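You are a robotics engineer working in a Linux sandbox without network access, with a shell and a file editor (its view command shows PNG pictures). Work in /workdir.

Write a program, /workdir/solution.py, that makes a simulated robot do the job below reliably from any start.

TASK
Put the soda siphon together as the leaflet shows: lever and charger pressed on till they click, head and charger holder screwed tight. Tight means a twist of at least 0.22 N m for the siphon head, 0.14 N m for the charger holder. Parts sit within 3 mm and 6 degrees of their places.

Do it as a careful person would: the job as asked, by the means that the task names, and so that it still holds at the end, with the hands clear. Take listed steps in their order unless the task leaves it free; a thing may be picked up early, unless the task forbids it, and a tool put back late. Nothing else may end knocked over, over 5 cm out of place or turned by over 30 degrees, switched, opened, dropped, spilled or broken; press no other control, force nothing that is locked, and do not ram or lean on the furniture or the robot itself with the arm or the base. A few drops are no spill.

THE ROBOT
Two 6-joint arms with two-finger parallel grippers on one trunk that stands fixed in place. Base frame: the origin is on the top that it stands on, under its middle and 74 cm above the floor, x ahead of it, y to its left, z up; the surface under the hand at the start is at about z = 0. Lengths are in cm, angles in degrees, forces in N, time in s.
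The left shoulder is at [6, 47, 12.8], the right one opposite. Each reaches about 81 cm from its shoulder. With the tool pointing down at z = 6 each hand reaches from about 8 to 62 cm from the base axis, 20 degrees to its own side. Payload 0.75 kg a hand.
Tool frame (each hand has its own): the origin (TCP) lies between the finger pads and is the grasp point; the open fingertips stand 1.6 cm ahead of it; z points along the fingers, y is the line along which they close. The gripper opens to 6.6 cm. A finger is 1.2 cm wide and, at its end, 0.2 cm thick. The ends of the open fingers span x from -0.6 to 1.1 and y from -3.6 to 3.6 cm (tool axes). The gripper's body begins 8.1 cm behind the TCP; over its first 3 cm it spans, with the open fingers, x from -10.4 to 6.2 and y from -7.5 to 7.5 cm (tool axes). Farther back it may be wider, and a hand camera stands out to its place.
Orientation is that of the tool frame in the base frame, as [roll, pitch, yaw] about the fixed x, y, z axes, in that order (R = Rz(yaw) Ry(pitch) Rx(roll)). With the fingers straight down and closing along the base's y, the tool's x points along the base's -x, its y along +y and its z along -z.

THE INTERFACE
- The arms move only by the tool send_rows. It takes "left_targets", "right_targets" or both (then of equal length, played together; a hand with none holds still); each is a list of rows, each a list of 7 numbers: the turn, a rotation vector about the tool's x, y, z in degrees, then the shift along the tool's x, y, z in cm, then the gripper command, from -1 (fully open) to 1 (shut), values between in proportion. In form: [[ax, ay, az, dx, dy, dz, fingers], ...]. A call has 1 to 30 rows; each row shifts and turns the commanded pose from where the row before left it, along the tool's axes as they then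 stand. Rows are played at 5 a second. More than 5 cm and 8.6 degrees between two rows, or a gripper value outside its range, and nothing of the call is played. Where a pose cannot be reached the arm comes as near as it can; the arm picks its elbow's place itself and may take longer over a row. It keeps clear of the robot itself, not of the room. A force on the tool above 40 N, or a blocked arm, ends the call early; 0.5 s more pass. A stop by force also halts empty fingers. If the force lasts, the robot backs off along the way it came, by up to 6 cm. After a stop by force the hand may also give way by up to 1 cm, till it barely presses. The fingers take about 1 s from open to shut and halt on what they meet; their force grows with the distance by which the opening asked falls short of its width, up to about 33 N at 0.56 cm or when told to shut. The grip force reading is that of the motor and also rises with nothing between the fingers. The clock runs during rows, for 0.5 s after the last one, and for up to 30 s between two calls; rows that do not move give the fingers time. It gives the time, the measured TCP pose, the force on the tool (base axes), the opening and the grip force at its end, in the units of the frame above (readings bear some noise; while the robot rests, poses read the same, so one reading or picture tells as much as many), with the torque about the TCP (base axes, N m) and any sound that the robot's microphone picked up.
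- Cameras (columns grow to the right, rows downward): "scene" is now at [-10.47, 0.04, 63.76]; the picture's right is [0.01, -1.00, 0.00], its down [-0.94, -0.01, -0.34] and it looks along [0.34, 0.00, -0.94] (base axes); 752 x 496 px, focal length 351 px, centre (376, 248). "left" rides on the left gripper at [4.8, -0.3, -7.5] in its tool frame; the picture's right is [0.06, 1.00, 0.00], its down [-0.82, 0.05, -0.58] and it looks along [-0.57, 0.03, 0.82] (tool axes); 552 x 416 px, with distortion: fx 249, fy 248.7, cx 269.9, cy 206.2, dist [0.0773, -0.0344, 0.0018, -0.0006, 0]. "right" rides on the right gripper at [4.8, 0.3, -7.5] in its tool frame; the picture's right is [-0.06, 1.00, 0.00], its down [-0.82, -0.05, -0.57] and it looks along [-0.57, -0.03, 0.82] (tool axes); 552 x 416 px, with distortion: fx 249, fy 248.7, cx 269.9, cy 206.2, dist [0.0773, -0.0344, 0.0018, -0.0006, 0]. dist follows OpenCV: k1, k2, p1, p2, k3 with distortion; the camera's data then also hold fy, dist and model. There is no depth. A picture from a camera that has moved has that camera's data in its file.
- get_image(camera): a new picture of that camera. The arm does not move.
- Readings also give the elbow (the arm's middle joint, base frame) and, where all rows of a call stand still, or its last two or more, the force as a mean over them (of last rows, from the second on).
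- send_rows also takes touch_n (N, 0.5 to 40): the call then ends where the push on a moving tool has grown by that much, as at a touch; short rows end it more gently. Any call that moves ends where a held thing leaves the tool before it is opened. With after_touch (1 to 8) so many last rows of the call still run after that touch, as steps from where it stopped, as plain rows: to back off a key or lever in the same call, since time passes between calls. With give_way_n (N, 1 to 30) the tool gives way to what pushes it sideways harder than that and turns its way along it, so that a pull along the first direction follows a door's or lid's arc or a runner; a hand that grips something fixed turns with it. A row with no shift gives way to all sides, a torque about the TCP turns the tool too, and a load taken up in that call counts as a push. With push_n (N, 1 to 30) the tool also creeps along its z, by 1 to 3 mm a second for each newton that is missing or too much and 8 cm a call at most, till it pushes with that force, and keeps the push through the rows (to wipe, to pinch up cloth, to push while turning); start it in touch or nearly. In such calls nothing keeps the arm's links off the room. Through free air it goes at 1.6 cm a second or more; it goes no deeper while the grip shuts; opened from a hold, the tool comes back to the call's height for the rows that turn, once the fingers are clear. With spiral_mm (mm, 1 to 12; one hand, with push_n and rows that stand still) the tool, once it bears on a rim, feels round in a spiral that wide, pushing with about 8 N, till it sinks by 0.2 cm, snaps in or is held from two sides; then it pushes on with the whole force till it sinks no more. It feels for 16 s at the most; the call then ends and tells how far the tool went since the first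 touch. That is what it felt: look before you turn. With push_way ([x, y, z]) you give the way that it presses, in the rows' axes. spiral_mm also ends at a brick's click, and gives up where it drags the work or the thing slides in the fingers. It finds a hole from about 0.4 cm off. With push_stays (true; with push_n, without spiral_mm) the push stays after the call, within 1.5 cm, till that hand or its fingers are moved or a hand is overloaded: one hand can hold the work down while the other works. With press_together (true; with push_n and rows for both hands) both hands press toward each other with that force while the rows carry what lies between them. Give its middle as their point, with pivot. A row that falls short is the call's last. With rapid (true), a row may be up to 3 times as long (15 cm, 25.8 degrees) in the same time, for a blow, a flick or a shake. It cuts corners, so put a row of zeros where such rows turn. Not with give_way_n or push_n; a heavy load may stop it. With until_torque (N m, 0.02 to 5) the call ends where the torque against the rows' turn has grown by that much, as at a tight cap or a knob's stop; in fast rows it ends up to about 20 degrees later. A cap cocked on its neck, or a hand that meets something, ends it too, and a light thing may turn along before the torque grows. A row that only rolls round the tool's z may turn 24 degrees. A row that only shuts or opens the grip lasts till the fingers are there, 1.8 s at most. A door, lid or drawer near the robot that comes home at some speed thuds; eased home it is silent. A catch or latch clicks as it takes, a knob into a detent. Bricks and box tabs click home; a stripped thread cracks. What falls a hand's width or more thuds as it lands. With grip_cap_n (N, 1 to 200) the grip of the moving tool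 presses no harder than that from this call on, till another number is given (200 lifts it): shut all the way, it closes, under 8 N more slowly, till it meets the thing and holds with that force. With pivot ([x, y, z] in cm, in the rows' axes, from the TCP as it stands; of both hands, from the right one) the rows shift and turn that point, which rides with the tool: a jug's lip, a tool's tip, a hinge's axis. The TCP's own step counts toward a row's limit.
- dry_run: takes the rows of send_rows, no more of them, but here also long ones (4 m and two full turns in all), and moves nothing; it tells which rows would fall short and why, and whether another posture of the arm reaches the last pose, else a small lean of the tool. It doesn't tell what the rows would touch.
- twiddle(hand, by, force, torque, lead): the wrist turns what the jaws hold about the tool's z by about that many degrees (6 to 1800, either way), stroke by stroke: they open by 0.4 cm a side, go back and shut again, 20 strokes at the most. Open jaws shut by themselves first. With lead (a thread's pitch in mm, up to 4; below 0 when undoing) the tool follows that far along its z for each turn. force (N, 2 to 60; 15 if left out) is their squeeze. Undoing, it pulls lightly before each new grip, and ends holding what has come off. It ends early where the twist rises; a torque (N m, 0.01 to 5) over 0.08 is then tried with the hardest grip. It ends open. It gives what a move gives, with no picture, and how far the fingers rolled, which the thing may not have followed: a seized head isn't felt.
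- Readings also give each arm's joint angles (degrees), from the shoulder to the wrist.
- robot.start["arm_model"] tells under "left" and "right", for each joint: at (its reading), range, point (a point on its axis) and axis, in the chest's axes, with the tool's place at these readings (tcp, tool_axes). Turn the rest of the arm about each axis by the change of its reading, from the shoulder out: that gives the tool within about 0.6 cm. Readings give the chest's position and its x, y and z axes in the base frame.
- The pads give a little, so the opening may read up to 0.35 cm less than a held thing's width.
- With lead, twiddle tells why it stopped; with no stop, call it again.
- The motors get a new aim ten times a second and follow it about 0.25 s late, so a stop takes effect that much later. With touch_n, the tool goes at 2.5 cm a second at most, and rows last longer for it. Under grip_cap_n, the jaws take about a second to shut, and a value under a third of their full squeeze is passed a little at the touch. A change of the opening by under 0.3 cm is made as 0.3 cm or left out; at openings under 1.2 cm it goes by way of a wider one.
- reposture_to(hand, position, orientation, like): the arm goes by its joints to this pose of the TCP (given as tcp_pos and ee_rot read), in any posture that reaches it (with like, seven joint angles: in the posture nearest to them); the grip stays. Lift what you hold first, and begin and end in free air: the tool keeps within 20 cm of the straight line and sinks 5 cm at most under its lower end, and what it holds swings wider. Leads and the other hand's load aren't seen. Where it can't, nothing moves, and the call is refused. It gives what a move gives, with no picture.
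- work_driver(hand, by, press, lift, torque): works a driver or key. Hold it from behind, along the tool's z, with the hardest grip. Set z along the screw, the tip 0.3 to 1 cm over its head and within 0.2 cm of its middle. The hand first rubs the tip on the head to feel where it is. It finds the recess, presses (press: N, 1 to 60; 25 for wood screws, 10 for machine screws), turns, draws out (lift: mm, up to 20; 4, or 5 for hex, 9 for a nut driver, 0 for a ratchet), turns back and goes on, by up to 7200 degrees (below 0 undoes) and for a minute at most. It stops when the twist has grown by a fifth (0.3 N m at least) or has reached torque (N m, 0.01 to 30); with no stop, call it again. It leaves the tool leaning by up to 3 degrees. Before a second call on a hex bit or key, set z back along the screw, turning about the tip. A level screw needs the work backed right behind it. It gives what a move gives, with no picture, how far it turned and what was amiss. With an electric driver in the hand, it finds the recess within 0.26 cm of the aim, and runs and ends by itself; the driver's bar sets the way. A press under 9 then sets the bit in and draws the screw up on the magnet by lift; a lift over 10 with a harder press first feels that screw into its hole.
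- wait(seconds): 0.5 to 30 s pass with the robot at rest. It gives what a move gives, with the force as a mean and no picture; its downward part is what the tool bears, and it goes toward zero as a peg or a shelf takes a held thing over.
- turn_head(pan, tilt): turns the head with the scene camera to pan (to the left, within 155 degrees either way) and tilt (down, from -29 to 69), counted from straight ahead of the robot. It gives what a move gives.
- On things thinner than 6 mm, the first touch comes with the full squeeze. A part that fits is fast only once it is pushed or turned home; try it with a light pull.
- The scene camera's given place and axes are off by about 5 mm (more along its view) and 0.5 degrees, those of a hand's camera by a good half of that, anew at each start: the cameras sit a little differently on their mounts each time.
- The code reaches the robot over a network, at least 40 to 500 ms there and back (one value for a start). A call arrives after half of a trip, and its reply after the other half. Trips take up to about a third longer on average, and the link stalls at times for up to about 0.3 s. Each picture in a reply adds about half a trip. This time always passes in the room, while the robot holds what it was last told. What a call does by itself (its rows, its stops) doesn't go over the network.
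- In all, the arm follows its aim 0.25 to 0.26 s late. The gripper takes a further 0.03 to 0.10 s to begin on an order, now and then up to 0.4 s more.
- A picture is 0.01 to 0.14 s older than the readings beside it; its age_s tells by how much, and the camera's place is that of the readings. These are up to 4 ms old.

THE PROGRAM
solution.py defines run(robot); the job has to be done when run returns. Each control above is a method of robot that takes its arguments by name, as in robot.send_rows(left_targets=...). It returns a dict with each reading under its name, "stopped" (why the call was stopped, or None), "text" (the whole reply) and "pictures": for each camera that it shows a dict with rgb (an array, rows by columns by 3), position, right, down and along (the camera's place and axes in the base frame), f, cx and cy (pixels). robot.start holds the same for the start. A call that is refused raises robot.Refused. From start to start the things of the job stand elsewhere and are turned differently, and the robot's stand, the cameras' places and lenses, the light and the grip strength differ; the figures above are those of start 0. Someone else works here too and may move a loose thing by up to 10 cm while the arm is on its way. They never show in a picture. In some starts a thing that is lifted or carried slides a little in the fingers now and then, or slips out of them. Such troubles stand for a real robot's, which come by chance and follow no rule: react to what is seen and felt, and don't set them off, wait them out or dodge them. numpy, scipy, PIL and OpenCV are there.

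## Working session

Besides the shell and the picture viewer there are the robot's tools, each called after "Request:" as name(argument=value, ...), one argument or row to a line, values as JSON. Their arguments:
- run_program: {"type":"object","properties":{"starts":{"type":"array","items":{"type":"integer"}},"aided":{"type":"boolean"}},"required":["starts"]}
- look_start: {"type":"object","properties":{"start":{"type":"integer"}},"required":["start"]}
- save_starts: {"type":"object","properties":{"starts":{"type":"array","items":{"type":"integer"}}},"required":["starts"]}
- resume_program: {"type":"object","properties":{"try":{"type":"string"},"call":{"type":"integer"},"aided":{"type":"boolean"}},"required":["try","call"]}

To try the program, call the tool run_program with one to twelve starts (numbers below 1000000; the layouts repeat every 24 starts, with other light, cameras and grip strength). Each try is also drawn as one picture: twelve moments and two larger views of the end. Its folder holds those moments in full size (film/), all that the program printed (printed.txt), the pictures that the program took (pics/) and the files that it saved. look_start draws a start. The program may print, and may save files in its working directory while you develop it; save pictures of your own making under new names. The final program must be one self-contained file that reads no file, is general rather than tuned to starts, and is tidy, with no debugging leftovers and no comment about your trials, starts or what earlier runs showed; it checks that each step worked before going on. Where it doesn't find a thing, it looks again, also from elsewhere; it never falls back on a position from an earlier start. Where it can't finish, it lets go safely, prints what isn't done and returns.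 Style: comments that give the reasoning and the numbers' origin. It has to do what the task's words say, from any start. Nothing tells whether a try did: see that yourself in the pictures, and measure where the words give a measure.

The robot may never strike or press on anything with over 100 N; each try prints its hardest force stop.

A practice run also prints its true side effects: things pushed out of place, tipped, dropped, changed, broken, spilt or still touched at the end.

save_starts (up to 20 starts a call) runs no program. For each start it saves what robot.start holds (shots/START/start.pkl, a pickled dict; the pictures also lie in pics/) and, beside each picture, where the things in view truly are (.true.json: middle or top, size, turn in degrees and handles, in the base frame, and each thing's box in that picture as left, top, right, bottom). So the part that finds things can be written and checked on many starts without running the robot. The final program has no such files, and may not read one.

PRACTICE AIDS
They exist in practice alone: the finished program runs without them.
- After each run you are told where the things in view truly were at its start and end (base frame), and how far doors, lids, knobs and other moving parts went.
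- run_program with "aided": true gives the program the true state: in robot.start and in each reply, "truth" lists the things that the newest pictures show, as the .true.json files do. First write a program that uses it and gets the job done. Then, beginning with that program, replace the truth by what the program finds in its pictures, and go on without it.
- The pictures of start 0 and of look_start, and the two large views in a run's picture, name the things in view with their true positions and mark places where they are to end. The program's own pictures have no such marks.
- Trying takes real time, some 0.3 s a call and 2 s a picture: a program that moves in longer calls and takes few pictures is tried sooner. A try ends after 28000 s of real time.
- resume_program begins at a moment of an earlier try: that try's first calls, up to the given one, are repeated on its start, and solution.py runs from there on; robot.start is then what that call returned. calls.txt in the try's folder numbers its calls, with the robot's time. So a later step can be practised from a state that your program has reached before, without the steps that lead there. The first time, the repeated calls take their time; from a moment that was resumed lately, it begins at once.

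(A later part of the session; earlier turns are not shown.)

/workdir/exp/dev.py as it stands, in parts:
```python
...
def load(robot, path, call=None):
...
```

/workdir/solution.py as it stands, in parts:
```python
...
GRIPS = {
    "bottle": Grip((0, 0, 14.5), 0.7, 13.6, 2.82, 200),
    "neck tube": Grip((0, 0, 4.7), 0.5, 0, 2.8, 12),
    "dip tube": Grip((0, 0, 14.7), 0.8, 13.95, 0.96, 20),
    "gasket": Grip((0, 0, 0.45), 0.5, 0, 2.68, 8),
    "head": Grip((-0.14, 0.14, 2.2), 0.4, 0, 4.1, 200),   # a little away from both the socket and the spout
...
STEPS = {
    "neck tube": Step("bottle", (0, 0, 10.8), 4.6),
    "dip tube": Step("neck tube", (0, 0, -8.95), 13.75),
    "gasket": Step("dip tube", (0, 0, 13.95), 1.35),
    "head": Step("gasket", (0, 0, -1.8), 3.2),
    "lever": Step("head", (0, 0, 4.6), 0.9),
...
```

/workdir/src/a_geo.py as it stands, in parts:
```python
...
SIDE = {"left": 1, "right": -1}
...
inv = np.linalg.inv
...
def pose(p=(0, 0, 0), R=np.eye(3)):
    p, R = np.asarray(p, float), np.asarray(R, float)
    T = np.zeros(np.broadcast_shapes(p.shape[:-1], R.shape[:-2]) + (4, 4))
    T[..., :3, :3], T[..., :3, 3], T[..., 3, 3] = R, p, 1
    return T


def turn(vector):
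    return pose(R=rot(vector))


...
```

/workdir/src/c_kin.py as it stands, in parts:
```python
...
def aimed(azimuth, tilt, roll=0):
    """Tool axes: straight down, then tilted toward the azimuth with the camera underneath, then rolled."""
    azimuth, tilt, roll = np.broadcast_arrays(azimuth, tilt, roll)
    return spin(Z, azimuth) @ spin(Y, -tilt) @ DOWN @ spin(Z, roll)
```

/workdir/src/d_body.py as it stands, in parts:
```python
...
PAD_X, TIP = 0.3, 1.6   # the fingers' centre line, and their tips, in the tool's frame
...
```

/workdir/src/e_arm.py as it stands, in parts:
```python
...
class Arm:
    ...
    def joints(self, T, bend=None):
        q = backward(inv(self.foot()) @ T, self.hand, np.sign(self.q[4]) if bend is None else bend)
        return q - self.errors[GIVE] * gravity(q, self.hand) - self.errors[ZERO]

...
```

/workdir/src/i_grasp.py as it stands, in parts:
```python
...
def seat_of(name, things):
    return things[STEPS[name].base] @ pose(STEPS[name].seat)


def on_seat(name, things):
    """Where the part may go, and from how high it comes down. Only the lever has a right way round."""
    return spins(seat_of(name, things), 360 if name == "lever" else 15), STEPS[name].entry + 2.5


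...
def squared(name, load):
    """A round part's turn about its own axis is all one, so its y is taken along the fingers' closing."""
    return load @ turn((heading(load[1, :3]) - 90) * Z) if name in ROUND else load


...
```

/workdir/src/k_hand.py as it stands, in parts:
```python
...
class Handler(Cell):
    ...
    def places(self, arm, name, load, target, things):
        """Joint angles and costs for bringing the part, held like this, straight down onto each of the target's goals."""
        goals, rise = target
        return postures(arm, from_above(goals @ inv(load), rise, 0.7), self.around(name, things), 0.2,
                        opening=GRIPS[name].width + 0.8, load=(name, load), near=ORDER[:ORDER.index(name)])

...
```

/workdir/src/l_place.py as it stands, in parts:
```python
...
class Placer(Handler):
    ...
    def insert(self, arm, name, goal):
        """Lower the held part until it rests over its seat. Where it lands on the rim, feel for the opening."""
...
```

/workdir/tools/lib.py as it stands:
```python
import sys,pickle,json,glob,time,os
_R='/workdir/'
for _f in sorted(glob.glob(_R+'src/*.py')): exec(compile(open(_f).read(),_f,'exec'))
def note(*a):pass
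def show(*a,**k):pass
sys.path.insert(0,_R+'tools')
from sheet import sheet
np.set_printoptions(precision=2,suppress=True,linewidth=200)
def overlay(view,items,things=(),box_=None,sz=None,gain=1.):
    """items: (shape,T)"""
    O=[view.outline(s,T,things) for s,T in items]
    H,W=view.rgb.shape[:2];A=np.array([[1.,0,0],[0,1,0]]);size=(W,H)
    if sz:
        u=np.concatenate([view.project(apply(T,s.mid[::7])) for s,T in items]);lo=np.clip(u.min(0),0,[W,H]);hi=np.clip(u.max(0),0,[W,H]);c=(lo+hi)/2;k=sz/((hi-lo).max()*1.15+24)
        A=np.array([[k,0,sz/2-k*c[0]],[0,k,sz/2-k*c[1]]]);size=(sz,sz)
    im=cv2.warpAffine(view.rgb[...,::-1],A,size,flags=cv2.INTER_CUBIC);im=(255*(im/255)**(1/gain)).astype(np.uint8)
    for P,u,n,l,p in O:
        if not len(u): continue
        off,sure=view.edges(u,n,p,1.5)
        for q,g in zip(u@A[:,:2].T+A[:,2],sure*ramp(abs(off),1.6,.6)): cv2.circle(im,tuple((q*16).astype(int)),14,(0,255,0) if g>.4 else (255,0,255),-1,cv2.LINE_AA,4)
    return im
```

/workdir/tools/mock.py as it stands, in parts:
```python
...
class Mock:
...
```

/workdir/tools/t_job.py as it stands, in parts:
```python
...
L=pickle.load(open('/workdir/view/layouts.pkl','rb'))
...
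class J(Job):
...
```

```bash
cd /workdir && export OMP_NUM_THREADS=1 OPENBLAS_NUM_THREADS=1 && grep -B6 SETBACK view/mock1.txt view/mock6.txt | cut -c1-170; cat > /tmp/a.py <<'E'
import sys;sys.path.insert(0,'/workdir/tools')
from t_job import *
s=3
m=Mock(pickle.load(open(f'/workdir/shots/{s}/start.pkl','rb')));j=J(m)
for a in j.arms: a.q=a.joints(pose((27,44*SIDE[a.hand],29),aimed(-20*SIDE[a.hand],0)),1)
for spot in ((24,8.4,0),(12,6,0)):
  for name in ('charger','holder'):
    print(spot,name)
    for yaw in range(0,360,45):
        th={'leaflet':L[s]['leaflet'],'bottle':pose(spot)}
        for n in STEPS:
            if n==name: break
            th[n]=seat_of(n,th)@turn((n=='head')*yaw*Z)
        out=f'{yaw:4d}'
        for a in j.arms:
            out+=' | '
            for lean in (-45,-52,-60,-67,-75,-82,-90,-97,60,75,90):
                g=GRIPS[name];tool=pose(g.point,aimed(0,lean))@pose((g.depth-TIP)*Z-PAD_X*X)
                c=j.places(a,name,squared(name,inv(tool)),on_seat(name,th),th)[1].min()
                out+=f'{c:4.1f} '
        print(out)
E
python3 /tmp/a.py
```

```text
view/mock1.txt-sighted holder 0.80 [0. 0. 0. 0. 0. 0.]
view/mock1.txt-   creep [ 0.03 -0.08 -0.64] 0.00 [-0.    0.    0.01] 0.00
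view/mock1.txt-   creep [ 0.02 -0.05 -0.4 ] 0.00 [-0.    0.    0.02] 0.00
view/mock1.txt-   creep [ 0.01 -0.02 -0.15] 0.00 [-0.01  0.    0.02] 0.00
view/mock1.txt-   creep [-0. -0.  0.] 0.00 [-0.01  0.    0.02] 0.00
view/mock1.txt-grip holder 2.58 0
view/mock1.txt:SETBACK the left arm finds no free way
--
view/mock6.txt-   creep [-0.   -0.   -0.03] 0.00 [-0.01  0.01 -0.  ] 0.00
view/mock6.txt-lowered charger [0. 0. 0.] 0.48 [ 0.    0.    0.48  0.01 -0.01  0.  ]
view/mock6.txt-in hand charger 0.80 0.80 [ 0. -0.  0.  0.  0. -0.]
view/mock6.txt-seated charger 0.80 [0.   0.   0.27 0.   0.   0.  ]
view/mock6.txt-STEP press charger 798.40
view/mock6.txt-steady 4.20 right [ 81.37  23.78 144.12   1.4  -77.91  -0.29]
view/mock6.txt:SETBACK the right arm finds no free way
(24, 8.4, 0) charger
   0 |  0.9  1.0  1.1  1.2  1.3  1.3  1.4  1.4  1.1  1.2  1.3  |  1.0  1.1  1.2  1.2  1.3  1.4  1.6  1.7  1.2  1.3  1.4 
  45 |  0.8  0.8  0.8  0.9  1.0  1.0  1.0  1.2  0.8  1.0  1.1  |  1.1  1.0  1.2  1.4  1.7  2.1  3.1  inf  1.2  1.7  3.1 
  90 |  0.8  0.9  1.0  1.0  1.1  1.2  1.2  1.3  1.0  1.1  1.4  |  1.1  1.0  1.2  1.5  2.2  5.6  inf  inf  1.2  2.1  inf 
 135 |  0.8  0.9  1.0  1.1  1.2  1.2  1.3  1.3  1.0  1.2  1.4  |  1.0  1.0  1.2  1.3  1.3  1.6  3.2  5.4  1.2  1.3  3.2 
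 180 |  0.8  0.8  0.9  0.9  1.0  1.0  1.1  1.1  0.9  1.0  1.2  |  0.9  0.9  0.9  1.0  1.2  1.4  1.5  1.5  0.9  1.2  1.6 
 225 |  0.9  0.9  1.0  1.1  1.2  1.3  1.4  1.4  1.0  1.2  1.4  |  0.8  0.9  0.9  1.0  1.1  1.2  1.3  1.4  0.9  1.1  1.4 
 270 |  0.9  1.0  1.2  1.2  1.3  1.3  1.5  2.7  1.2  1.3  1.5  |  0.9  0.9  1.0  1.1  1.2  1.3  1.3  1.4  0.9  1.2  1.3 
 315 |  0.9  1.0  1.2  1.4  2.0  2.6  3.7  inf  1.2  2.0  3.7  |  0.8  0.9  0.9  1.0  1.1  1.2  1.2  1.3  0.9  1.0  1.2 
(24, 8.4, 0) holder
   0 |  1.5  1.6  1.6  1.7  1.7  1.8  1.8  1.9  1.6  1.7  1.8  |  2.0  1.7  1.6  1.7  1.8  1.8  1.9  1.9  1.6  1.8  1.9 
  45 |  1.5  1.6  1.6  1.7  1.7  1.8  1.8  1.8  1.6  1.7  1.8  |  2.4  1.9  1.6  1.7  1.8  1.8  1.9  1.9  1.6  1.8  1.9 
  90 |  1.5  1.6  1.6  1.7  1.7  1.8  1.8  1.8  1.6  1.7  1.9  |  2.4  1.9  1.6  1.7  1.8  1.8  1.9  2.6  1.6  1.8  1.9 
 135 |  1.5  1.6  1.6  1.7  1.7  1.8  1.8  1.9  1.6  1.7  1.9  |  2.1  1.7  1.7  1.7  1.8  1.8  1.9  3.1  1.7  1.8  1.9 
 180 |  1.5  1.6  1.6  1.7  1.7  1.8  1.8  1.9  1.6  1.7  1.9  |  1.8  1.6  1.6  1.7  1.8  1.8  2.0  2.1  1.6  1.8  2.0 
 225 |  1.5  1.6  1.6  1.7  1.7  1.8  1.8  1.9  1.6  1.7  1.8  |  1.6  1.6  1.6  1.7  1.8  1.8  1.9  2.0  1.6  1.8  1.9 
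 270 |  1.5  1.6  1.6  1.7  1.7  1.8  1.8  1.9  1.6  1.7  1.8  |  1.6  1.6  1.6  1.7  1.8  1.8  1.8  1.9  1.6  1.8  1.8 
 315 |  1.5  1.6  1.6  1.7  1.7  1.8  1.8  2.4  1.6  1.7  1.9  |  1.7  1.6  1.6  1.7  1.8  1.8  1.8  1.9  1.6  1.8  1.8 
(12, 6, 0) charger
   0 |  0.8  0.9  0.9  1.0  1.1  1.2  1.2  1.2  0.9  1.1  1.3  |  1.0  0.9  1.0  1.1  1.1  1.2  1.2  1.3  1.0  1.1  1.2 
  45 |  0.8  0.8  0.9  0.9  1.0  1.0  1.1  1.1  0.9  1.0  1.2  |  0.8  1.0  1.2  1.2  1.3  1.4  1.4  1.6  1.2  1.3  1.4 
  90 |  0.9  1.0  1.1  1.1  1.2  1.3  1.3  1.3  1.1  1.2  1.5  |  1.0  1.1  1.3  1.5  2.0  2.7  3.5  inf  1.3  2.0  3.6 
 135 |  0.8  0.8  0.9  1.0  1.1  1.1  1.2  1.2  0.9  1.1  1.4  |  0.8  1.0  1.2  1.5  2.1  inf  inf  inf  1.2  2.1  inf 
 180 |  0.9  1.0  1.0  1.1  1.2  1.2  1.3  1.3  1.0  1.2  1.4  |  1.0  1.1  1.3  1.4  2.2  6.9  inf  inf  1.3  2.2  inf 
 225 |  0.9  1.0  1.2  1.4  1.6  1.7  2.0  3.5  1.2  1.5  2.2  |  0.8  1.1  1.2  1.3  1.5  2.0  1.7  1.7  1.2  1.5  1.6 
 270 |  1.0  1.1  1.3  1.4  1.8  3.1  inf  inf  1.3  1.7  inf  |  0.9  0.9  1.1  1.2  1.3  1.3  1.3  1.4  1.1  1.3  1.3 
 315 |  0.8  1.0  1.2  1.2  1.3  1.4  1.6  1.8  1.2  1.3  1.6  |  0.8  0.8  0.9  0.9  1.0  1.1  1.1  1.2  0.9  1.0  1.2 
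(12, 6, 0) holder
   0 |  1.5  1.6  1.6  1.7  1.7  1.8  1.8  1.9  1.6  1.7  1.8  |  1.5  1.6  1.7  1.7  1.7  1.8  1.8  1.9  1.6  1.7  1.8 
  45 |  1.5  1.6  1.6  1.7  1.7  1.8  1.8  1.8  1.6  1.7  1.9  |  1.6  1.6  1.6  1.7  1.8  1.8  1.8  1.9  1.6  1.8  1.8 
  90 |  1.5  1.6  1.6  1.7  1.7  1.8  1.8  1.8  1.6  1.7  1.9  |  1.7  1.6  1.6  1.7  1.8  1.8  1.8  2.4  1.6  1.8  1.9 
 135 |  1.5  1.6  1.6  1.7  1.7  1.8  1.8  1.8  1.6  1.7  1.9  |  1.7  1.6  1.7  1.7  1.8  1.8  1.8  2.7  1.6  1.8  1.8 
 180 |  1.5  1.6  1.6  1.7  1.7  1.8  1.8  1.9  1.6  1.7  1.9  |  1.5  1.6  1.6  1.7  1.8  1.8  2.0  inf  1.6  1.8  2.1 
 225 |  1.5  1.6  1.6  1.7  1.7  1.8  1.9  2.0  1.6  1.7  2.2  |  1.5  1.6  1.6  1.7  1.7  1.8  1.9  2.2  1.6  1.8  1.9 
 270 |  1.5  1.6  1.6  1.7  1.7  1.8  1.9  2.7  1.6  1.7  2.0  |  1.5  1.6  1.6  1.7  1.7  1.8  1.8  1.9  1.6  1.7  1.8 
 315 |  1.5  1.6  1.6  1.7  1.7  1.8  1.8  2.3  1.6  1.7  1.8  |  1.5  1.6  1.6  1.7  1.7  1.8  1.8  1.9  1.6  1.7  1.8 
```

```bash
cd /workdir && ls && wc -l src/*.py && cat tools/build.sh && cat exp/dev.py
```

```text
__pycache__
bak
exp
pics
runs
shots
solution.py
src
start0
tools
view
    66 src/a_geo.py
   119 src/b_shape.py
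    93 src/c_kin.py
   118 src/d_body.py
   284 src/e_arm.py
   213 src/f_view.py
   121 src/g_find.py
    91 src/h_calib.py
   124 src/i_grasp.py
   210 src/j_cell.py
   138 src/k_hand.py
   157 src/l_place.py
   162 src/m_fasten.py
    82 src/n_job.py
  1978 total
#!/bin/bash
# usage: build.sh [extra files]
cd /workdir; cat src/*.py "$@" > solution.py; python3 -m py_compile solution.py && wc -l solution.py


import pickle, os, traceback
np.set_printoptions(precision=2, suppress=True, linewidth=200)
LOG, SHOWN, REC = [], [], []


def note(*a):
    LOG.append(f"{len(REC[0].calls) + REC[0].base - 1 if REC else 0:3d} " + " ".join(f"{x:.2f}" if isinstance(x, float) else str(x) for x in a))


def show(view, name, T, things=(), wanted=True, sz=200):
    if not wanted: return
    shape = SHAPES[name]
    held, view.held = view.held, [h for h in view.held if h[0] is not shape]
    P, u, n, l, p = view.outline(shape, T, things)
    view.held = held
    H, W = view.rgb.shape[:2]
    w = u if len(u) > 5 and name != "bottle" else view.project(apply(T, shape.mid[shape.mid[:, 2] > shape.mid[:, 2].max() - 3]))
    lo, hi = np.clip(w.min(0), 0, [W, H]), np.clip(w.max(0), 0, [W, H])
    c, k = (lo + hi) / 2, sz / ((hi - lo).max() * 1.3 + 30)
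    A = np.array([[k, 0, sz / 2 - k * c[0]], [0, k, sz / 2 - k * c[1]]])
    im = cv2.warpAffine(view.rgb[..., ::-1], A, (sz, sz), flags=cv2.INTER_CUBIC)
    if len(u):
        off, sure = view.edges(u, n, p, 1.5)
        for q, g in zip(u @ A[:, :2].T + A[:, 2], sure * ramp(abs(off), 1.6, .6)):
            cv2.circle(im, tuple((q * 16).astype(int)), 12, (0, 255, 0) if g > .4 else (255, 0, 255), -1, cv2.LINE_AA, 4)
    label = f"{len(REC[0].calls) + REC[0].base - 1 if REC else 0} {name}"
    cv2.putText(im, label, (3, 13), 0, 0.45, (0, 0, 0), 3); cv2.putText(im, label, (3, 13), 0, 0.45, (0, 255, 255), 1)
    SHOWN.append(im)


class Rec:
    def __init__(s, robot):
        s._r = robot; s.start = robot.start; s.Refused = robot.Refused; s.calls = [('start', {}, robot.start)]; s.base = 0; REC[:] = [s]

    def __getattr__(s, n):
        f = getattr(s._r, n)
        def g(**k):
            r = f(**k); s.calls.append((n, k, r))
            odd = [l for l in r.get("text", "").split("\n") if l and not l.startswith(("time", "left", "right", "chest", "head pan", "picture"))]
            if odd and n != "get_image":
                note("TEXT", odd, [k for k in r if not k.startswith(("time", "left", "right", "chest", "head pan", "picture", "text", "stopped"))])
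            return r
        return g

    def dump(s):
        pickle.dump(s.calls, open('calls.pkl', 'wb'))
        open('log.txt', 'w').write("\n".join(LOG) + "\n")
        pickle.dump([cv2.imencode('.jpg', im)[1] for im in SHOWN], open('shown.pkl', 'wb'))


def save(job, tag):
    n = len(REC[0].calls) + REC[0].base - 1
    note("SAVE", tag)
    state = {k: v for k, v in job.__dict__.items() if k not in ("robot", "arms")}
    state = {k: ("ARM", v.hand) if isinstance(v, Arm) else v for k, v in state.items()}
    pickle.dump((n, state, [{k: v for k, v in a.__dict__.items() if k not in ("robot", "other")} for a in job.arms]), open(f"state_{tag}.pkl", "wb"))


def load(robot, path, call=None):
    n, state, arms = pickle.load(open(path, "rb"))
    job = Job.__new__(Job)
    job.robot, job.arms = robot, tuple(Arm.__new__(Arm) for _ in arms)
    for a, d, o in zip(job.arms, arms, job.arms[::-1]):
        a.__dict__.update({'readings': 1, **d}, robot=robot, other=o)
    for a in job.arms: a.sounds = state.get("sounds", [])
    job.__dict__.update({k: job.arms[v[1] == "right"] if isinstance(v, tuple) and len(v) == 2 and isinstance(v[0], str) and v[0] == "ARM" else v for k, v in state.items()})
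    robot.base = call or n
    if call:
        for a in job.arms:
            a.read(robot.start)
            a.aim, a.readings = a.felt_aim(), 1
    return job


main = run


def run(robot):
    robot = Rec(robot)
    try:
        main(robot)
    except Exception:
        note(traceback.format_exc())
        print(traceback.format_exc()[-400:])
    finally:
        robot.dump()
```

```bash
cd /workdir && cat src/a_geo.py src/b_shape.py src/c_kin.py src/d_body.py
```

```text
import copy
import re
from collections import namedtuple

import cv2
import numpy as np
from scipy.sparse.csgraph import dijkstra
from scipy.spatial.transform import Rotation

# ---------------------------------------------------------------- geometry
# Lengths are in cm and angles in degrees; a pose is a 4 x 4 matrix.

X, Y, Z = np.eye(3)
SIDE = {"left": 1, "right": -1}
OTHER = {"left": "right", "right": "left"}
inv = np.linalg.inv
norm = np.linalg.norm


def unit(v):
    return v / (norm(v, axis=-1, keepdims=True) + 1e-12)


def rot(vector):
    return Rotation.from_rotvec(np.radians(vector)).as_matrix()


def rotvec(R):
    return np.degrees(Rotation.from_matrix(R).as_rotvec())


def pose(p=(0, 0, 0), R=np.eye(3)):
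    p, R = np.asarray(p, float), np.asarray(R, float)
    T = np.zeros(np.broadcast_shapes(p.shape[:-1], R.shape[:-2]) + (4, 4))
    T[..., :3, :3], T[..., :3, 3], T[..., 3, 3] = R, p, 1
    return T


def turn(vector):
    return pose(R=rot(vector))


def apply(T, points):
    return points @ np.swapaxes(T[..., :3, :3], -1, -2) + (T[:3, 3] if T.ndim == 2 else T[..., None, :3, 3])


def nudge(T, step):
    """T shifted by step[:3] and turned about its own origin by step[3:], both in the outer axes."""
    return pose(T[:3, 3] + step[:3], rot(step[3:]) @ T[:3, :3])


def gap(A, B):
    """The step that nudges A onto B."""
    return np.r_[B[:3, 3] - A[:3, 3], rotvec(B[:3, :3] @ A[:3, :3].T)]


def wrap(angle):
    return (angle + 180) % 360 - 180


def heading(v):
    return np.degrees(np.arctan2(v[..., 1], v[..., 0]))


def angle_between(a, b):
    return np.degrees(np.arccos(np.clip((unit(a) * unit(b)).sum(-1), -1, 1)))


# ---------------------------------------------------------------- shapes

class Shape:
    """A surface made of skins, each a stack of rings with one paint for every band between two rings."""

    def __init__(self, *skins, grain=0.25):
        quads, paints, edges = [], [], []
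        for rings, paint in skins:
            after = np.roll(rings, -1, axis=1)
            bands, sides = len(rings) - 1, rings.shape[1]
            face = len(paints) + np.arange(bands * sides).reshape(bands, sides)
            quads += list(np.stack([rings[:-1], after[:-1], after[1:], rings[1:]], 2).reshape(-1, 4, 3))
            paints += list(np.repeat(paint.split() * (bands if " " not in paint else 1), sides))
            edges += zip(rings[1:-1].reshape(-1, 3), after[1:-1].reshape(-1, 3), face[1:].ravel(), face[:-1].ravel())
            edges += zip(rings[:-1].reshape(-1, 3), rings[1:].reshape(-1, 3),
                         np.roll(face, 1, axis=1).ravel(), face.ravel())
        self.quads, self.paint = np.array(quads), np.array(paints)
        self.normals = unit(np.cross(self.quads[:, 2] - self.quads[:, 0], self.quads[:, 3] - self.quads[:, 1]))
        # Every edge is cut into short pieces; each knows the faces to its left and to its right.
        a, b, left, right = map(np.array, zip(*edges))
        count = np.maximum(1, np.round(norm(b - a, axis=1) / grain)).astype(int)
        which = np.repeat(np.arange(len(a)), count)
        along = np.concatenate([(np.arange(n) + 0.5) / n for n in count])[:, None]
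        self.mid = a[which] + along * (b - a)[which]
        self.run = ((b - a) / count[:, None])[which]
        self.left, self.right = left[which], right[which]
        corners = self.quads.reshape(-1, 3)
        self.centre = (corners.min(0) + corners.max(0)) / 2
        self.radius = norm(corners - self.centre, axis=1).max()

    def facing(self, eye):
        return ((eye - self.quads[:, 0]) * self.normals).sum(1) > 0

    def hides(self, eye, points, slack=0.12):
        """Which points lie behind this shape as seen from eye (all in the shape's own frame)."""
        front = self.facing(eye)
        quads, rays = self.quads[front] - eye, points - eye
        inside = np.ones((len(rays), len(quads)), bool)
        for k in range(4):
            inside &= rays @ np.cross(quads[:, k], quads[:, (k + 1) % 4]).T <= 1e-9
        i, j = np.nonzero(inside)
        normals = self.normals[front][j]
        share = (quads[j, 0] * normals).sum(1) / np.minimum((rays[i] * normals).sum(1), -1e-9)
        hidden = np.zeros(len(rays), bool)
        hidden[i[(share > 0) & ((1 - share) * norm(rays[i], axis=1) > slack)]] = True
        return hidden

    def outline(self, eye):
        """The visible edge pieces: place, run, outward direction, paint inside and paint outside ("" if unknown)."""
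        front = self.facing(eye)
        a, b = front[self.left], front[self.right]
        pick = np.nonzero((a != b) | (a & b & (self.paint[self.left] != self.paint[self.right])))[0]
        mid, a, b = self.mid[pick], a[pick], b[pick]
        run = self.run[pick] * np.where(a, 1, -1)[:, None]
        out = unit(np.cross(run, eye - mid))
        inner = self.paint[np.where(a, self.left[pick], self.right[pick])]
        outer = np.where(a & b, self.paint[self.right[pick]], "")
        seen = ~self.hides(eye, mid + 0.02 * out * (outer == "")[:, None])
        return mid[seen], run[seen], out[seen], inner[seen], outer[seen]


def lathe(profile, paint, at=(0, 0, 0), sides=32):
    """A skin of revolution; the profile (radius, height) runs from the bottom outward, up, and inward."""
    r, z = np.array(profile, float).T[:, :, None]
    a = np.arange(sides) * 2 * np.pi / sides
    r = r * (1 + 0.33 * (np.pi / sides) ** 2)  # the polygon's mean radius is the circle's
    return np.stack([r * np.cos(a), r * np.sin(a), z + 0 * a], -1) + at, paint


def sweep(path, section, paint):
    """A skin with closed ends along a path in the y-z plane; section holds (along x, across) for its corners."""
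    path = np.array(path, float)
    ways = unit(np.diff(path, axis=0))
    across = np.cross(unit(np.r_[ways[:1], ways[:-1] + ways[1:], ways[-1:]]), X)
    section = np.array(section, float)
    rings = path[:, None] + section[:, :1] * X + section[:, 1:] * across[:, None]
    return np.r_[rings[:1] * 0 + path[0], rings, rings[:1] * 0 + path[-1]], paint


def oblong(a, b):
    return np.array([(1, -1), (1, 1), (-1, 1), (-1, -1)]) * (a / 2, b / 2)


def box(size, foot, paint):
    return sweep([foot, np.add(foot, size[2] * Z)], oblong(*size[:2]), paint)


def hoop(radius, sides=12):
    a = np.arange(sides) * 2 * np.pi / sides
    return radius * np.c_[np.cos(a), np.sin(a)]


# The parts as measured in close pictures, each upright as it is in the finished siphon, origin under its axis.
# Faces painted "any" mirror their surroundings or lie in shade; their edges are not looked for.
SOCKET = 3.42
SHAPES = {
    "bottle": Shape(lathe([(0, 0), (3.1, 0), (3.1, 0.9), (3, 0.9), (3, 11), (2.93, 11.95), (2.49, 13), (1.41, 13.55),
                           (1.41, 15.4), (1.13, 15.4), (1.13, 12), (0, 12)],
                          "any black any any any any any any white any any"), grain=0.3),
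    "neck tube": Shape(lathe([(0.74, 0), (1.02, 0), (1.02, 4.6), (1.4, 4.6), (1.4, 4.8), (0.74, 4.8), (0.74, 0)],
                             "pale pale pale white white any")),
    "dip tube": Shape(lathe([(0, 0), (0.39, 0), (0.39, 13), (0.65, 13.75), (1.39, 13.75), (1.39, 13.95), (0.48, 13.95),
                             (0.48, 15.3), (0, 15.3)], "pale pale grey grey grey grey grey grey"), grain=0.4),
    "gasket": Shape(lathe([(0.56, 0), (1.34, 0), (1.34, 0.8), (0.56, 0.8), (0.56, 0)], "red")),
    "head": Shape(lathe([(0, 0), (2.05, 0), (2.05, 2.4), (1.82, 4.3), (1, 4.5), (0, 4.6)], "any any any white white"),
                  lathe([(0, 2.6), (1.15, 2.6), (1.15, 3.6), (0.94, 3.6), (0.94, 4.67), (0.54, 4.67), (0.54, 3.6),
                         (0, 3.6)], "any any any gold gold any any", SOCKET * X, 24),
                  box((1, 1.5, 1), (2.2, 0, 2.6), "any"), box((0.78, 0.78, 1.1), (0, 0, 4.4), "any"),
                  sweep([(0, -1.7, 3.46), (0, -4.15, 3.39), (0, -5.47, 1.33)], hoop(0.53), "black")),
    "lever": Shape(box((1.57, 1.57, 1.04), (0, 0, 0), "black"), box((1.55, 2.02, 0.6), (0, 0.25, 1.04), "black"),
                   sweep([(0, 1.1, 1.47), (0, 5.22, 0.28)], oblong(1.38, 0.44), "black")),
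    "charger": Shape(lathe([(0, 0), (0.42, 0), (0.42, 1.05), (0.88, 2.06), (0.88, 6.05), (0.64, 6.35), (0, 6.5)],
                           "gold", sides=24)),
    "holder": Shape(lathe([(0, 6), (1, 6), (1, 0), (1.34, 0), (1.34, 6.5), (1.1, 6.92), (0, 7)], "black", sides=24)),
    "block": Shape(box((19, 7, 3), (0, 0, 0), "any any birch"), grain=0.5),
    "leaflet": Shape(sweep([(0, 0, 0.1), (0, 15, 26.2)], oblong(42, 0.3), "paper"), grain=1.5),
}


# ---------------------------------------------------------------- kinematics
# The chain and the joints' ranges are those of robot.start["arm_model"], without its dummy third joint.

LOW = np.array([-175, -104, 2, -175, -105, -175.0])
HIGH = np.array([175, 70, 178, 175, 126, 175.0])
AXES = np.array([-Z, Y, Y, -Z, Y, -Z])                 # of the left arm; the right one mirrors those along z
LINKS = np.array([(0, 0, 0), (6, 0, 30), (0, 0, 30), (0, 0, 0), (0, 0, 0), (0, 0, 20.0)])
MASSES = ((1, 0.79, (2, 0, 20.6)), (2, 0.32, (0, 0, 10.6)), (2, 0.41, (0, 0, 25.1)),
          (4, 0.12, (0, 0, 4.7)), (5, 0.55, (-0.8, 0, 10.5)))  # link, kg, place: typical of an arm of this size
DOWN = np.diag([-1.0, 1, -1])


def shoulder(hand):
    return np.array([6, 47 * SIDE[hand], 12.8])


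def joint_axes(hand):
    return AXES * (1, 1, SIDE[hand])


def spin(axis, angle):
    """Rotation matrices about one unit axis, for an array of angles."""
    K = np.cross(np.eye(3), axis)
    a = np.radians(angle)[..., None, None]
    return np.eye(3) + np.sin(a) * K + (1 - np.cos(a)) * (K @ K)


def chain(q, hand):
    """Poses of the six links, each at its joint, and of the tool, for joint angles q (..., 6)."""
    R, p, out = np.eye(3), shoulder(hand), []
    for k, axis in enumerate(joint_axes(hand)):
        R = R @ spin(axis, q[..., k])
        out.append(pose(p, R))
        p = p + R @ LINKS[k]
    return np.stack(out + [pose(p, R)], -3)


def forward(q, hand):
    return chain(q, hand)[..., 6, :, :]


def lever_arms(q, hand):
    """The joints' axes, and the places of the links, in the base frame."""
    links = chain(q, hand)
    return np.einsum("...kij,kj->...ki", links[..., :6, :3, :3], joint_axes(hand)), links


def jacobian(q, hand):
    """Shift (cm) and turn (degrees) of the tool for one degree of each joint."""
    axes, links = lever_arms(q, hand)
    return np.c_[np.radians(np.cross(axes, links[6, :3, 3] - links[:6, :3, 3])), axes].T


def gravity(q, hand):
    """The torque (N m) that the arm's own weight puts on each joint."""
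    axes, links = lever_arms(q, hand)
    torque = np.zeros(q.shape)
    for k, mass, place in MASSES:
        arm = (links[..., k, :3, :] @ np.r_[place, 1])[..., None, :] - links[..., :k + 1, :3, 3]
        torque[..., :k + 1] += (axes[..., :k + 1, :] * np.cross(arm, -0.0981 * mass * Z)).sum(-1)
    return torque


def backward(T, hand, bend):
    """Joint angles for tool poses T, elbow up; bend (+1 or -1) is the sign of the wrist's pitch. NaN: too far."""
    s, R = SIDE[hand], T[..., :3, :3]
    wrist = T[..., :3, 3] - LINKS[5, 2] * R[..., 2] - shoulder(hand)
    upper, fore, kink = norm(LINKS[1]), LINKS[2, 2], np.arctan2(LINKS[1, 0], LINKS[1, 2])
    cos = ((wrist ** 2).sum(-1) - upper ** 2 - fore ** 2) / (2 * upper * fore)
    fold = np.arccos(np.where(abs(cos) < 1, cos, np.nan))
    lean = (np.arctan2(norm(wrist[..., :2], axis=-1), wrist[..., 2])
            - np.arctan2(fore * np.sin(fold), upper + fore * np.cos(fold)))
    q2, q3 = np.degrees(lean - kink), np.degrees(fold + kink)
    W = np.swapaxes(spin(Z, heading(wrist)) @ spin(Y, q2 + q3), -1, -2) @ R
    q4 = np.degrees(np.arctan2(bend * W[..., 1, 2], bend * W[..., 0, 2]))
    q5 = bend * np.degrees(np.arccos(np.clip(W[..., 2, 2], -1, 1)))
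    q6 = np.degrees(np.arctan2(bend * W[..., 2, 1], -bend * W[..., 2, 0]))
    return np.stack([-s * heading(wrist), q2, q3, -s * q4, q5, -s * q6], -1)


def refine(q, T, hand):
    """Joint angles near q (read to 0.1 degree) that agree with the finer reading T of the tool's pose."""
    weight = np.r_[[100] * 3, [20] * 3]
    A = np.r_[weight[:, None] * jacobian(q, hand), 25 * np.eye(6)]
    return q + np.linalg.lstsq(A, np.r_[weight * gap(forward(q, hand), T), np.zeros(6)], rcond=None)[0]


def aimed(azimuth, tilt, roll=0):
    """Tool axes: straight down, then tilted toward the azimuth with the camera underneath, then rolled."""
    azimuth, tilt, roll = np.broadcast_arrays(azimuth, tilt, roll)
    return spin(Z, azimuth) @ spin(Y, -tilt) @ DOWN @ spin(Z, roll)


# ---------------------------------------------------------------- room
# The arms are sets of balls (x, y, z, radius); everything else is boxes and cylinders.

def balls(a, b, count):
    return np.linspace(a, b, count)


def solid(low, high, round_=False, frame=np.eye(4)):
    low, high = np.array(low, float), np.array(high, float)
    return frame @ pose((low + high) / 2), (high - low) / 2, round_


def post(radius, z0, z1, x=0.0, y=0.0, frame=np.eye(4)):
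    return solid((x - radius, y - radius, z0), (x + radius, y + radius, z1), True, frame)


# The robot's fixed parts, from pictures: the camera mast, and each arm's plate, column and rear box.
STAND = [post(5, -1, 4.6), post(3.9, 4, 11), post(1.9, 0, 60, frame=pose(10 * Z, rot(-17.3 * Y)))]
for y in (47, -47):
    STAND += [post(10.4, -1, 1.1, 6, y), post(7, 0, 9, 6, y), post(5.5, 8, 15.5, 6, y),
              solid((-14, y - 5.5, -1), (0, y + 5.5, 6.5))]

SOLIDS = {
    "bottle": [post(3.15, 0, 13.2), post(1.45, 13, 15.4)],
    "neck tube": [post(1.4, 0, 4.8)],
    "dip tube": [post(0.5, 0, 15.3), post(1.4, 13.7, 14)],
    "gasket": [post(1.35, 0, 0.8)],
    "head": [post(2.05, 0, 4.6), post(0.55, 4, 5.5), post(1.15, 2.6, 4.7, SOCKET), solid((-0.55, -6, 1), (0.55, -2, 4))],
    "lever": [solid((-0.8, -0.8, 0), (0.8, 5.3, 1.7))],
    "charger": [post(0.9, 0, 6.5)],
    "holder": [post(1.35, 0, 7)],
    "block": [solid((-9.5, -3.5, 0), (9.5, 3.5, 3))],
    # The board with all that stands under it, and whatever it may hide from the camera behind it.
    "leaflet": [solid((-21.3, 0, -20), (21.3, 30.7, 0.4), frame=turn(60 * X)), solid((-34, 18, 0), (34, 50, 27))],
    # What screwing needs round the bottle's axis: room for the fingers and the spout, and for the hand's body.
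    "work": [post(6.4, 14, 21), post(14, 24, 60)],
}

PAD_X, TIP = 0.3, 1.6   # the fingers' centre line, and their tips, in the tool's frame
HAND = np.r_[balls((-0.4, -6.3, -9.2, 2.1), (-0.4, 6.3, -9.2, 2.1), 7),      # rail
             balls((1.1, -6.3, -9.2, 2.1), (1.1, 6.3, -9.2, 2.1), 7),
             balls((3.4, 0, -8.8, 1.0), (5.1, 0, -8.4, 1.7), 2),             # hand camera
             balls((-1.6, 0, -12, 3.6), (-9.4, 0, -12, 3.7), 4),             # motor and bracket
             balls((0, 0, -15.5, 4.2), (0, 0, -20, 4.2), 3)]                 # wrist
FOREARM = balls((0, 0, 0, 3.8), (0, 0, 25, 3.8), 8)
UPPER_ARM = balls((0, 0, 7, 3.6), (0, 0, 30, 3.6), 7)


def finger_section(z):
    """Half the width, and the thickness, of the wedge-shaped finger at this z of the tool's frame."""
    back = np.minimum(TIP - z, 7.6)
    return 0.52 + 0.27 * back, 0.2 + 0.36 * back


def finger_balls(opening):
    z = np.array([1.5, 1.1, 0.5, -0.3, -1.3, -2.6, -4.1, -5.8, -7.2])
    half, thick = finger_section(z)
    return np.concatenate([np.c_[PAD_X + edge * (half - thick / 2), side * (opening + thick) / 2, z, 0.56 * thick]
                           for side in (1, -1) for edge in (1, -1)])


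def finger_shape(opening, side, spare):
    """One finger as the hand camera sees it, made larger by spare on all sides."""
    rings = []
    for z in (-8, -8, -5, TIP + spare, TIP + spare):
        half, thick = finger_section(z - (z < 0))
        rings.append(np.c_[oblong(2 * (half + spare), thick + 2 * spare) + (PAD_X, side * (opening + thick) / 2),
                           [z] * 4])
    rings[0], rings[-1] = rings[0] * 0 + rings[0].mean(0), rings[-1] * 0 + rings[-1].mean(0)
    return np.array(rings), "black"


def placed(name, T):
    return [(T @ frame, half, round_) for frame, half, round_ in SOLIDS[name]]


def distance(solids, points):
    """Signed distance from each point to the nearest solid."""
    flat = points.reshape(-1, 3).astype(np.float32)
    best = np.full(len(flat), 99.0, np.float32)
    for frame, half, round_ in solids:
        frame, half = frame.astype(np.float32), half.astype(np.float32)
        x, y, z = abs(frame[:3, :3].T @ (flat - frame[:3, 3]).T)
        x, y = (np.hypot(x, y) - half[0], np.float32(-99)) if round_ else (x - half[0], y - half[1])
        z = z - half[2]
        outside = np.sqrt(np.maximum(x, 0) ** 2 + np.maximum(y, 0) ** 2 + np.maximum(z, 0) ** 2)
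        best = np.minimum(best, outside + np.minimum(np.maximum(np.maximum(x, y), z), 0))
    return best.reshape(points.shape[:-1])


def blocked(solids, spheres, eye, points):
    """Which points are hidden from eye by these solids and balls."""
    rays = points - eye
    hidden = np.zeros(len(rays), bool)
    for frame, half, round_ in solids:
        half = half * ((0.85, 0.85, 1) if round_ else 1)
        start, way = (eye - frame[:3, 3]) @ frame[:3, :3], rays @ frame[:3, :3] + 1e-9
        a, b = (-half - start) / way, (half - start) / way
        enter, leave = np.minimum(a, b).max(1), np.maximum(a, b).min(1)
        hidden |= (enter < leave) & (leave > 0) & (enter < 1)
    centres, length = spheres[:, :3] - eye, norm(rays, axis=1)[:, None]
    along = (rays / length) @ centres.T
    inside = (centres ** 2).sum(1) - along ** 2 < spheres[:, 3] ** 2
    return hidden | (inside & (along > 0) & (along < length - spheres[:, 3])).any(1)


def spread(points, count):
    """So many of the points, as far from each other as can be."""
    chosen, far = [], norm(points - points.mean(0), axis=1)
    for _ in range(count):
        chosen.append(points[far.argmax()])
        far = np.minimum(far if len(chosen) > 1 else np.inf, norm(points - chosen[-1], axis=1))
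    return np.array(chosen)


HULL = {name: spread(shape.mid, 70 if name == "bottle" else 24) for name, shape in SHAPES.items()}
```

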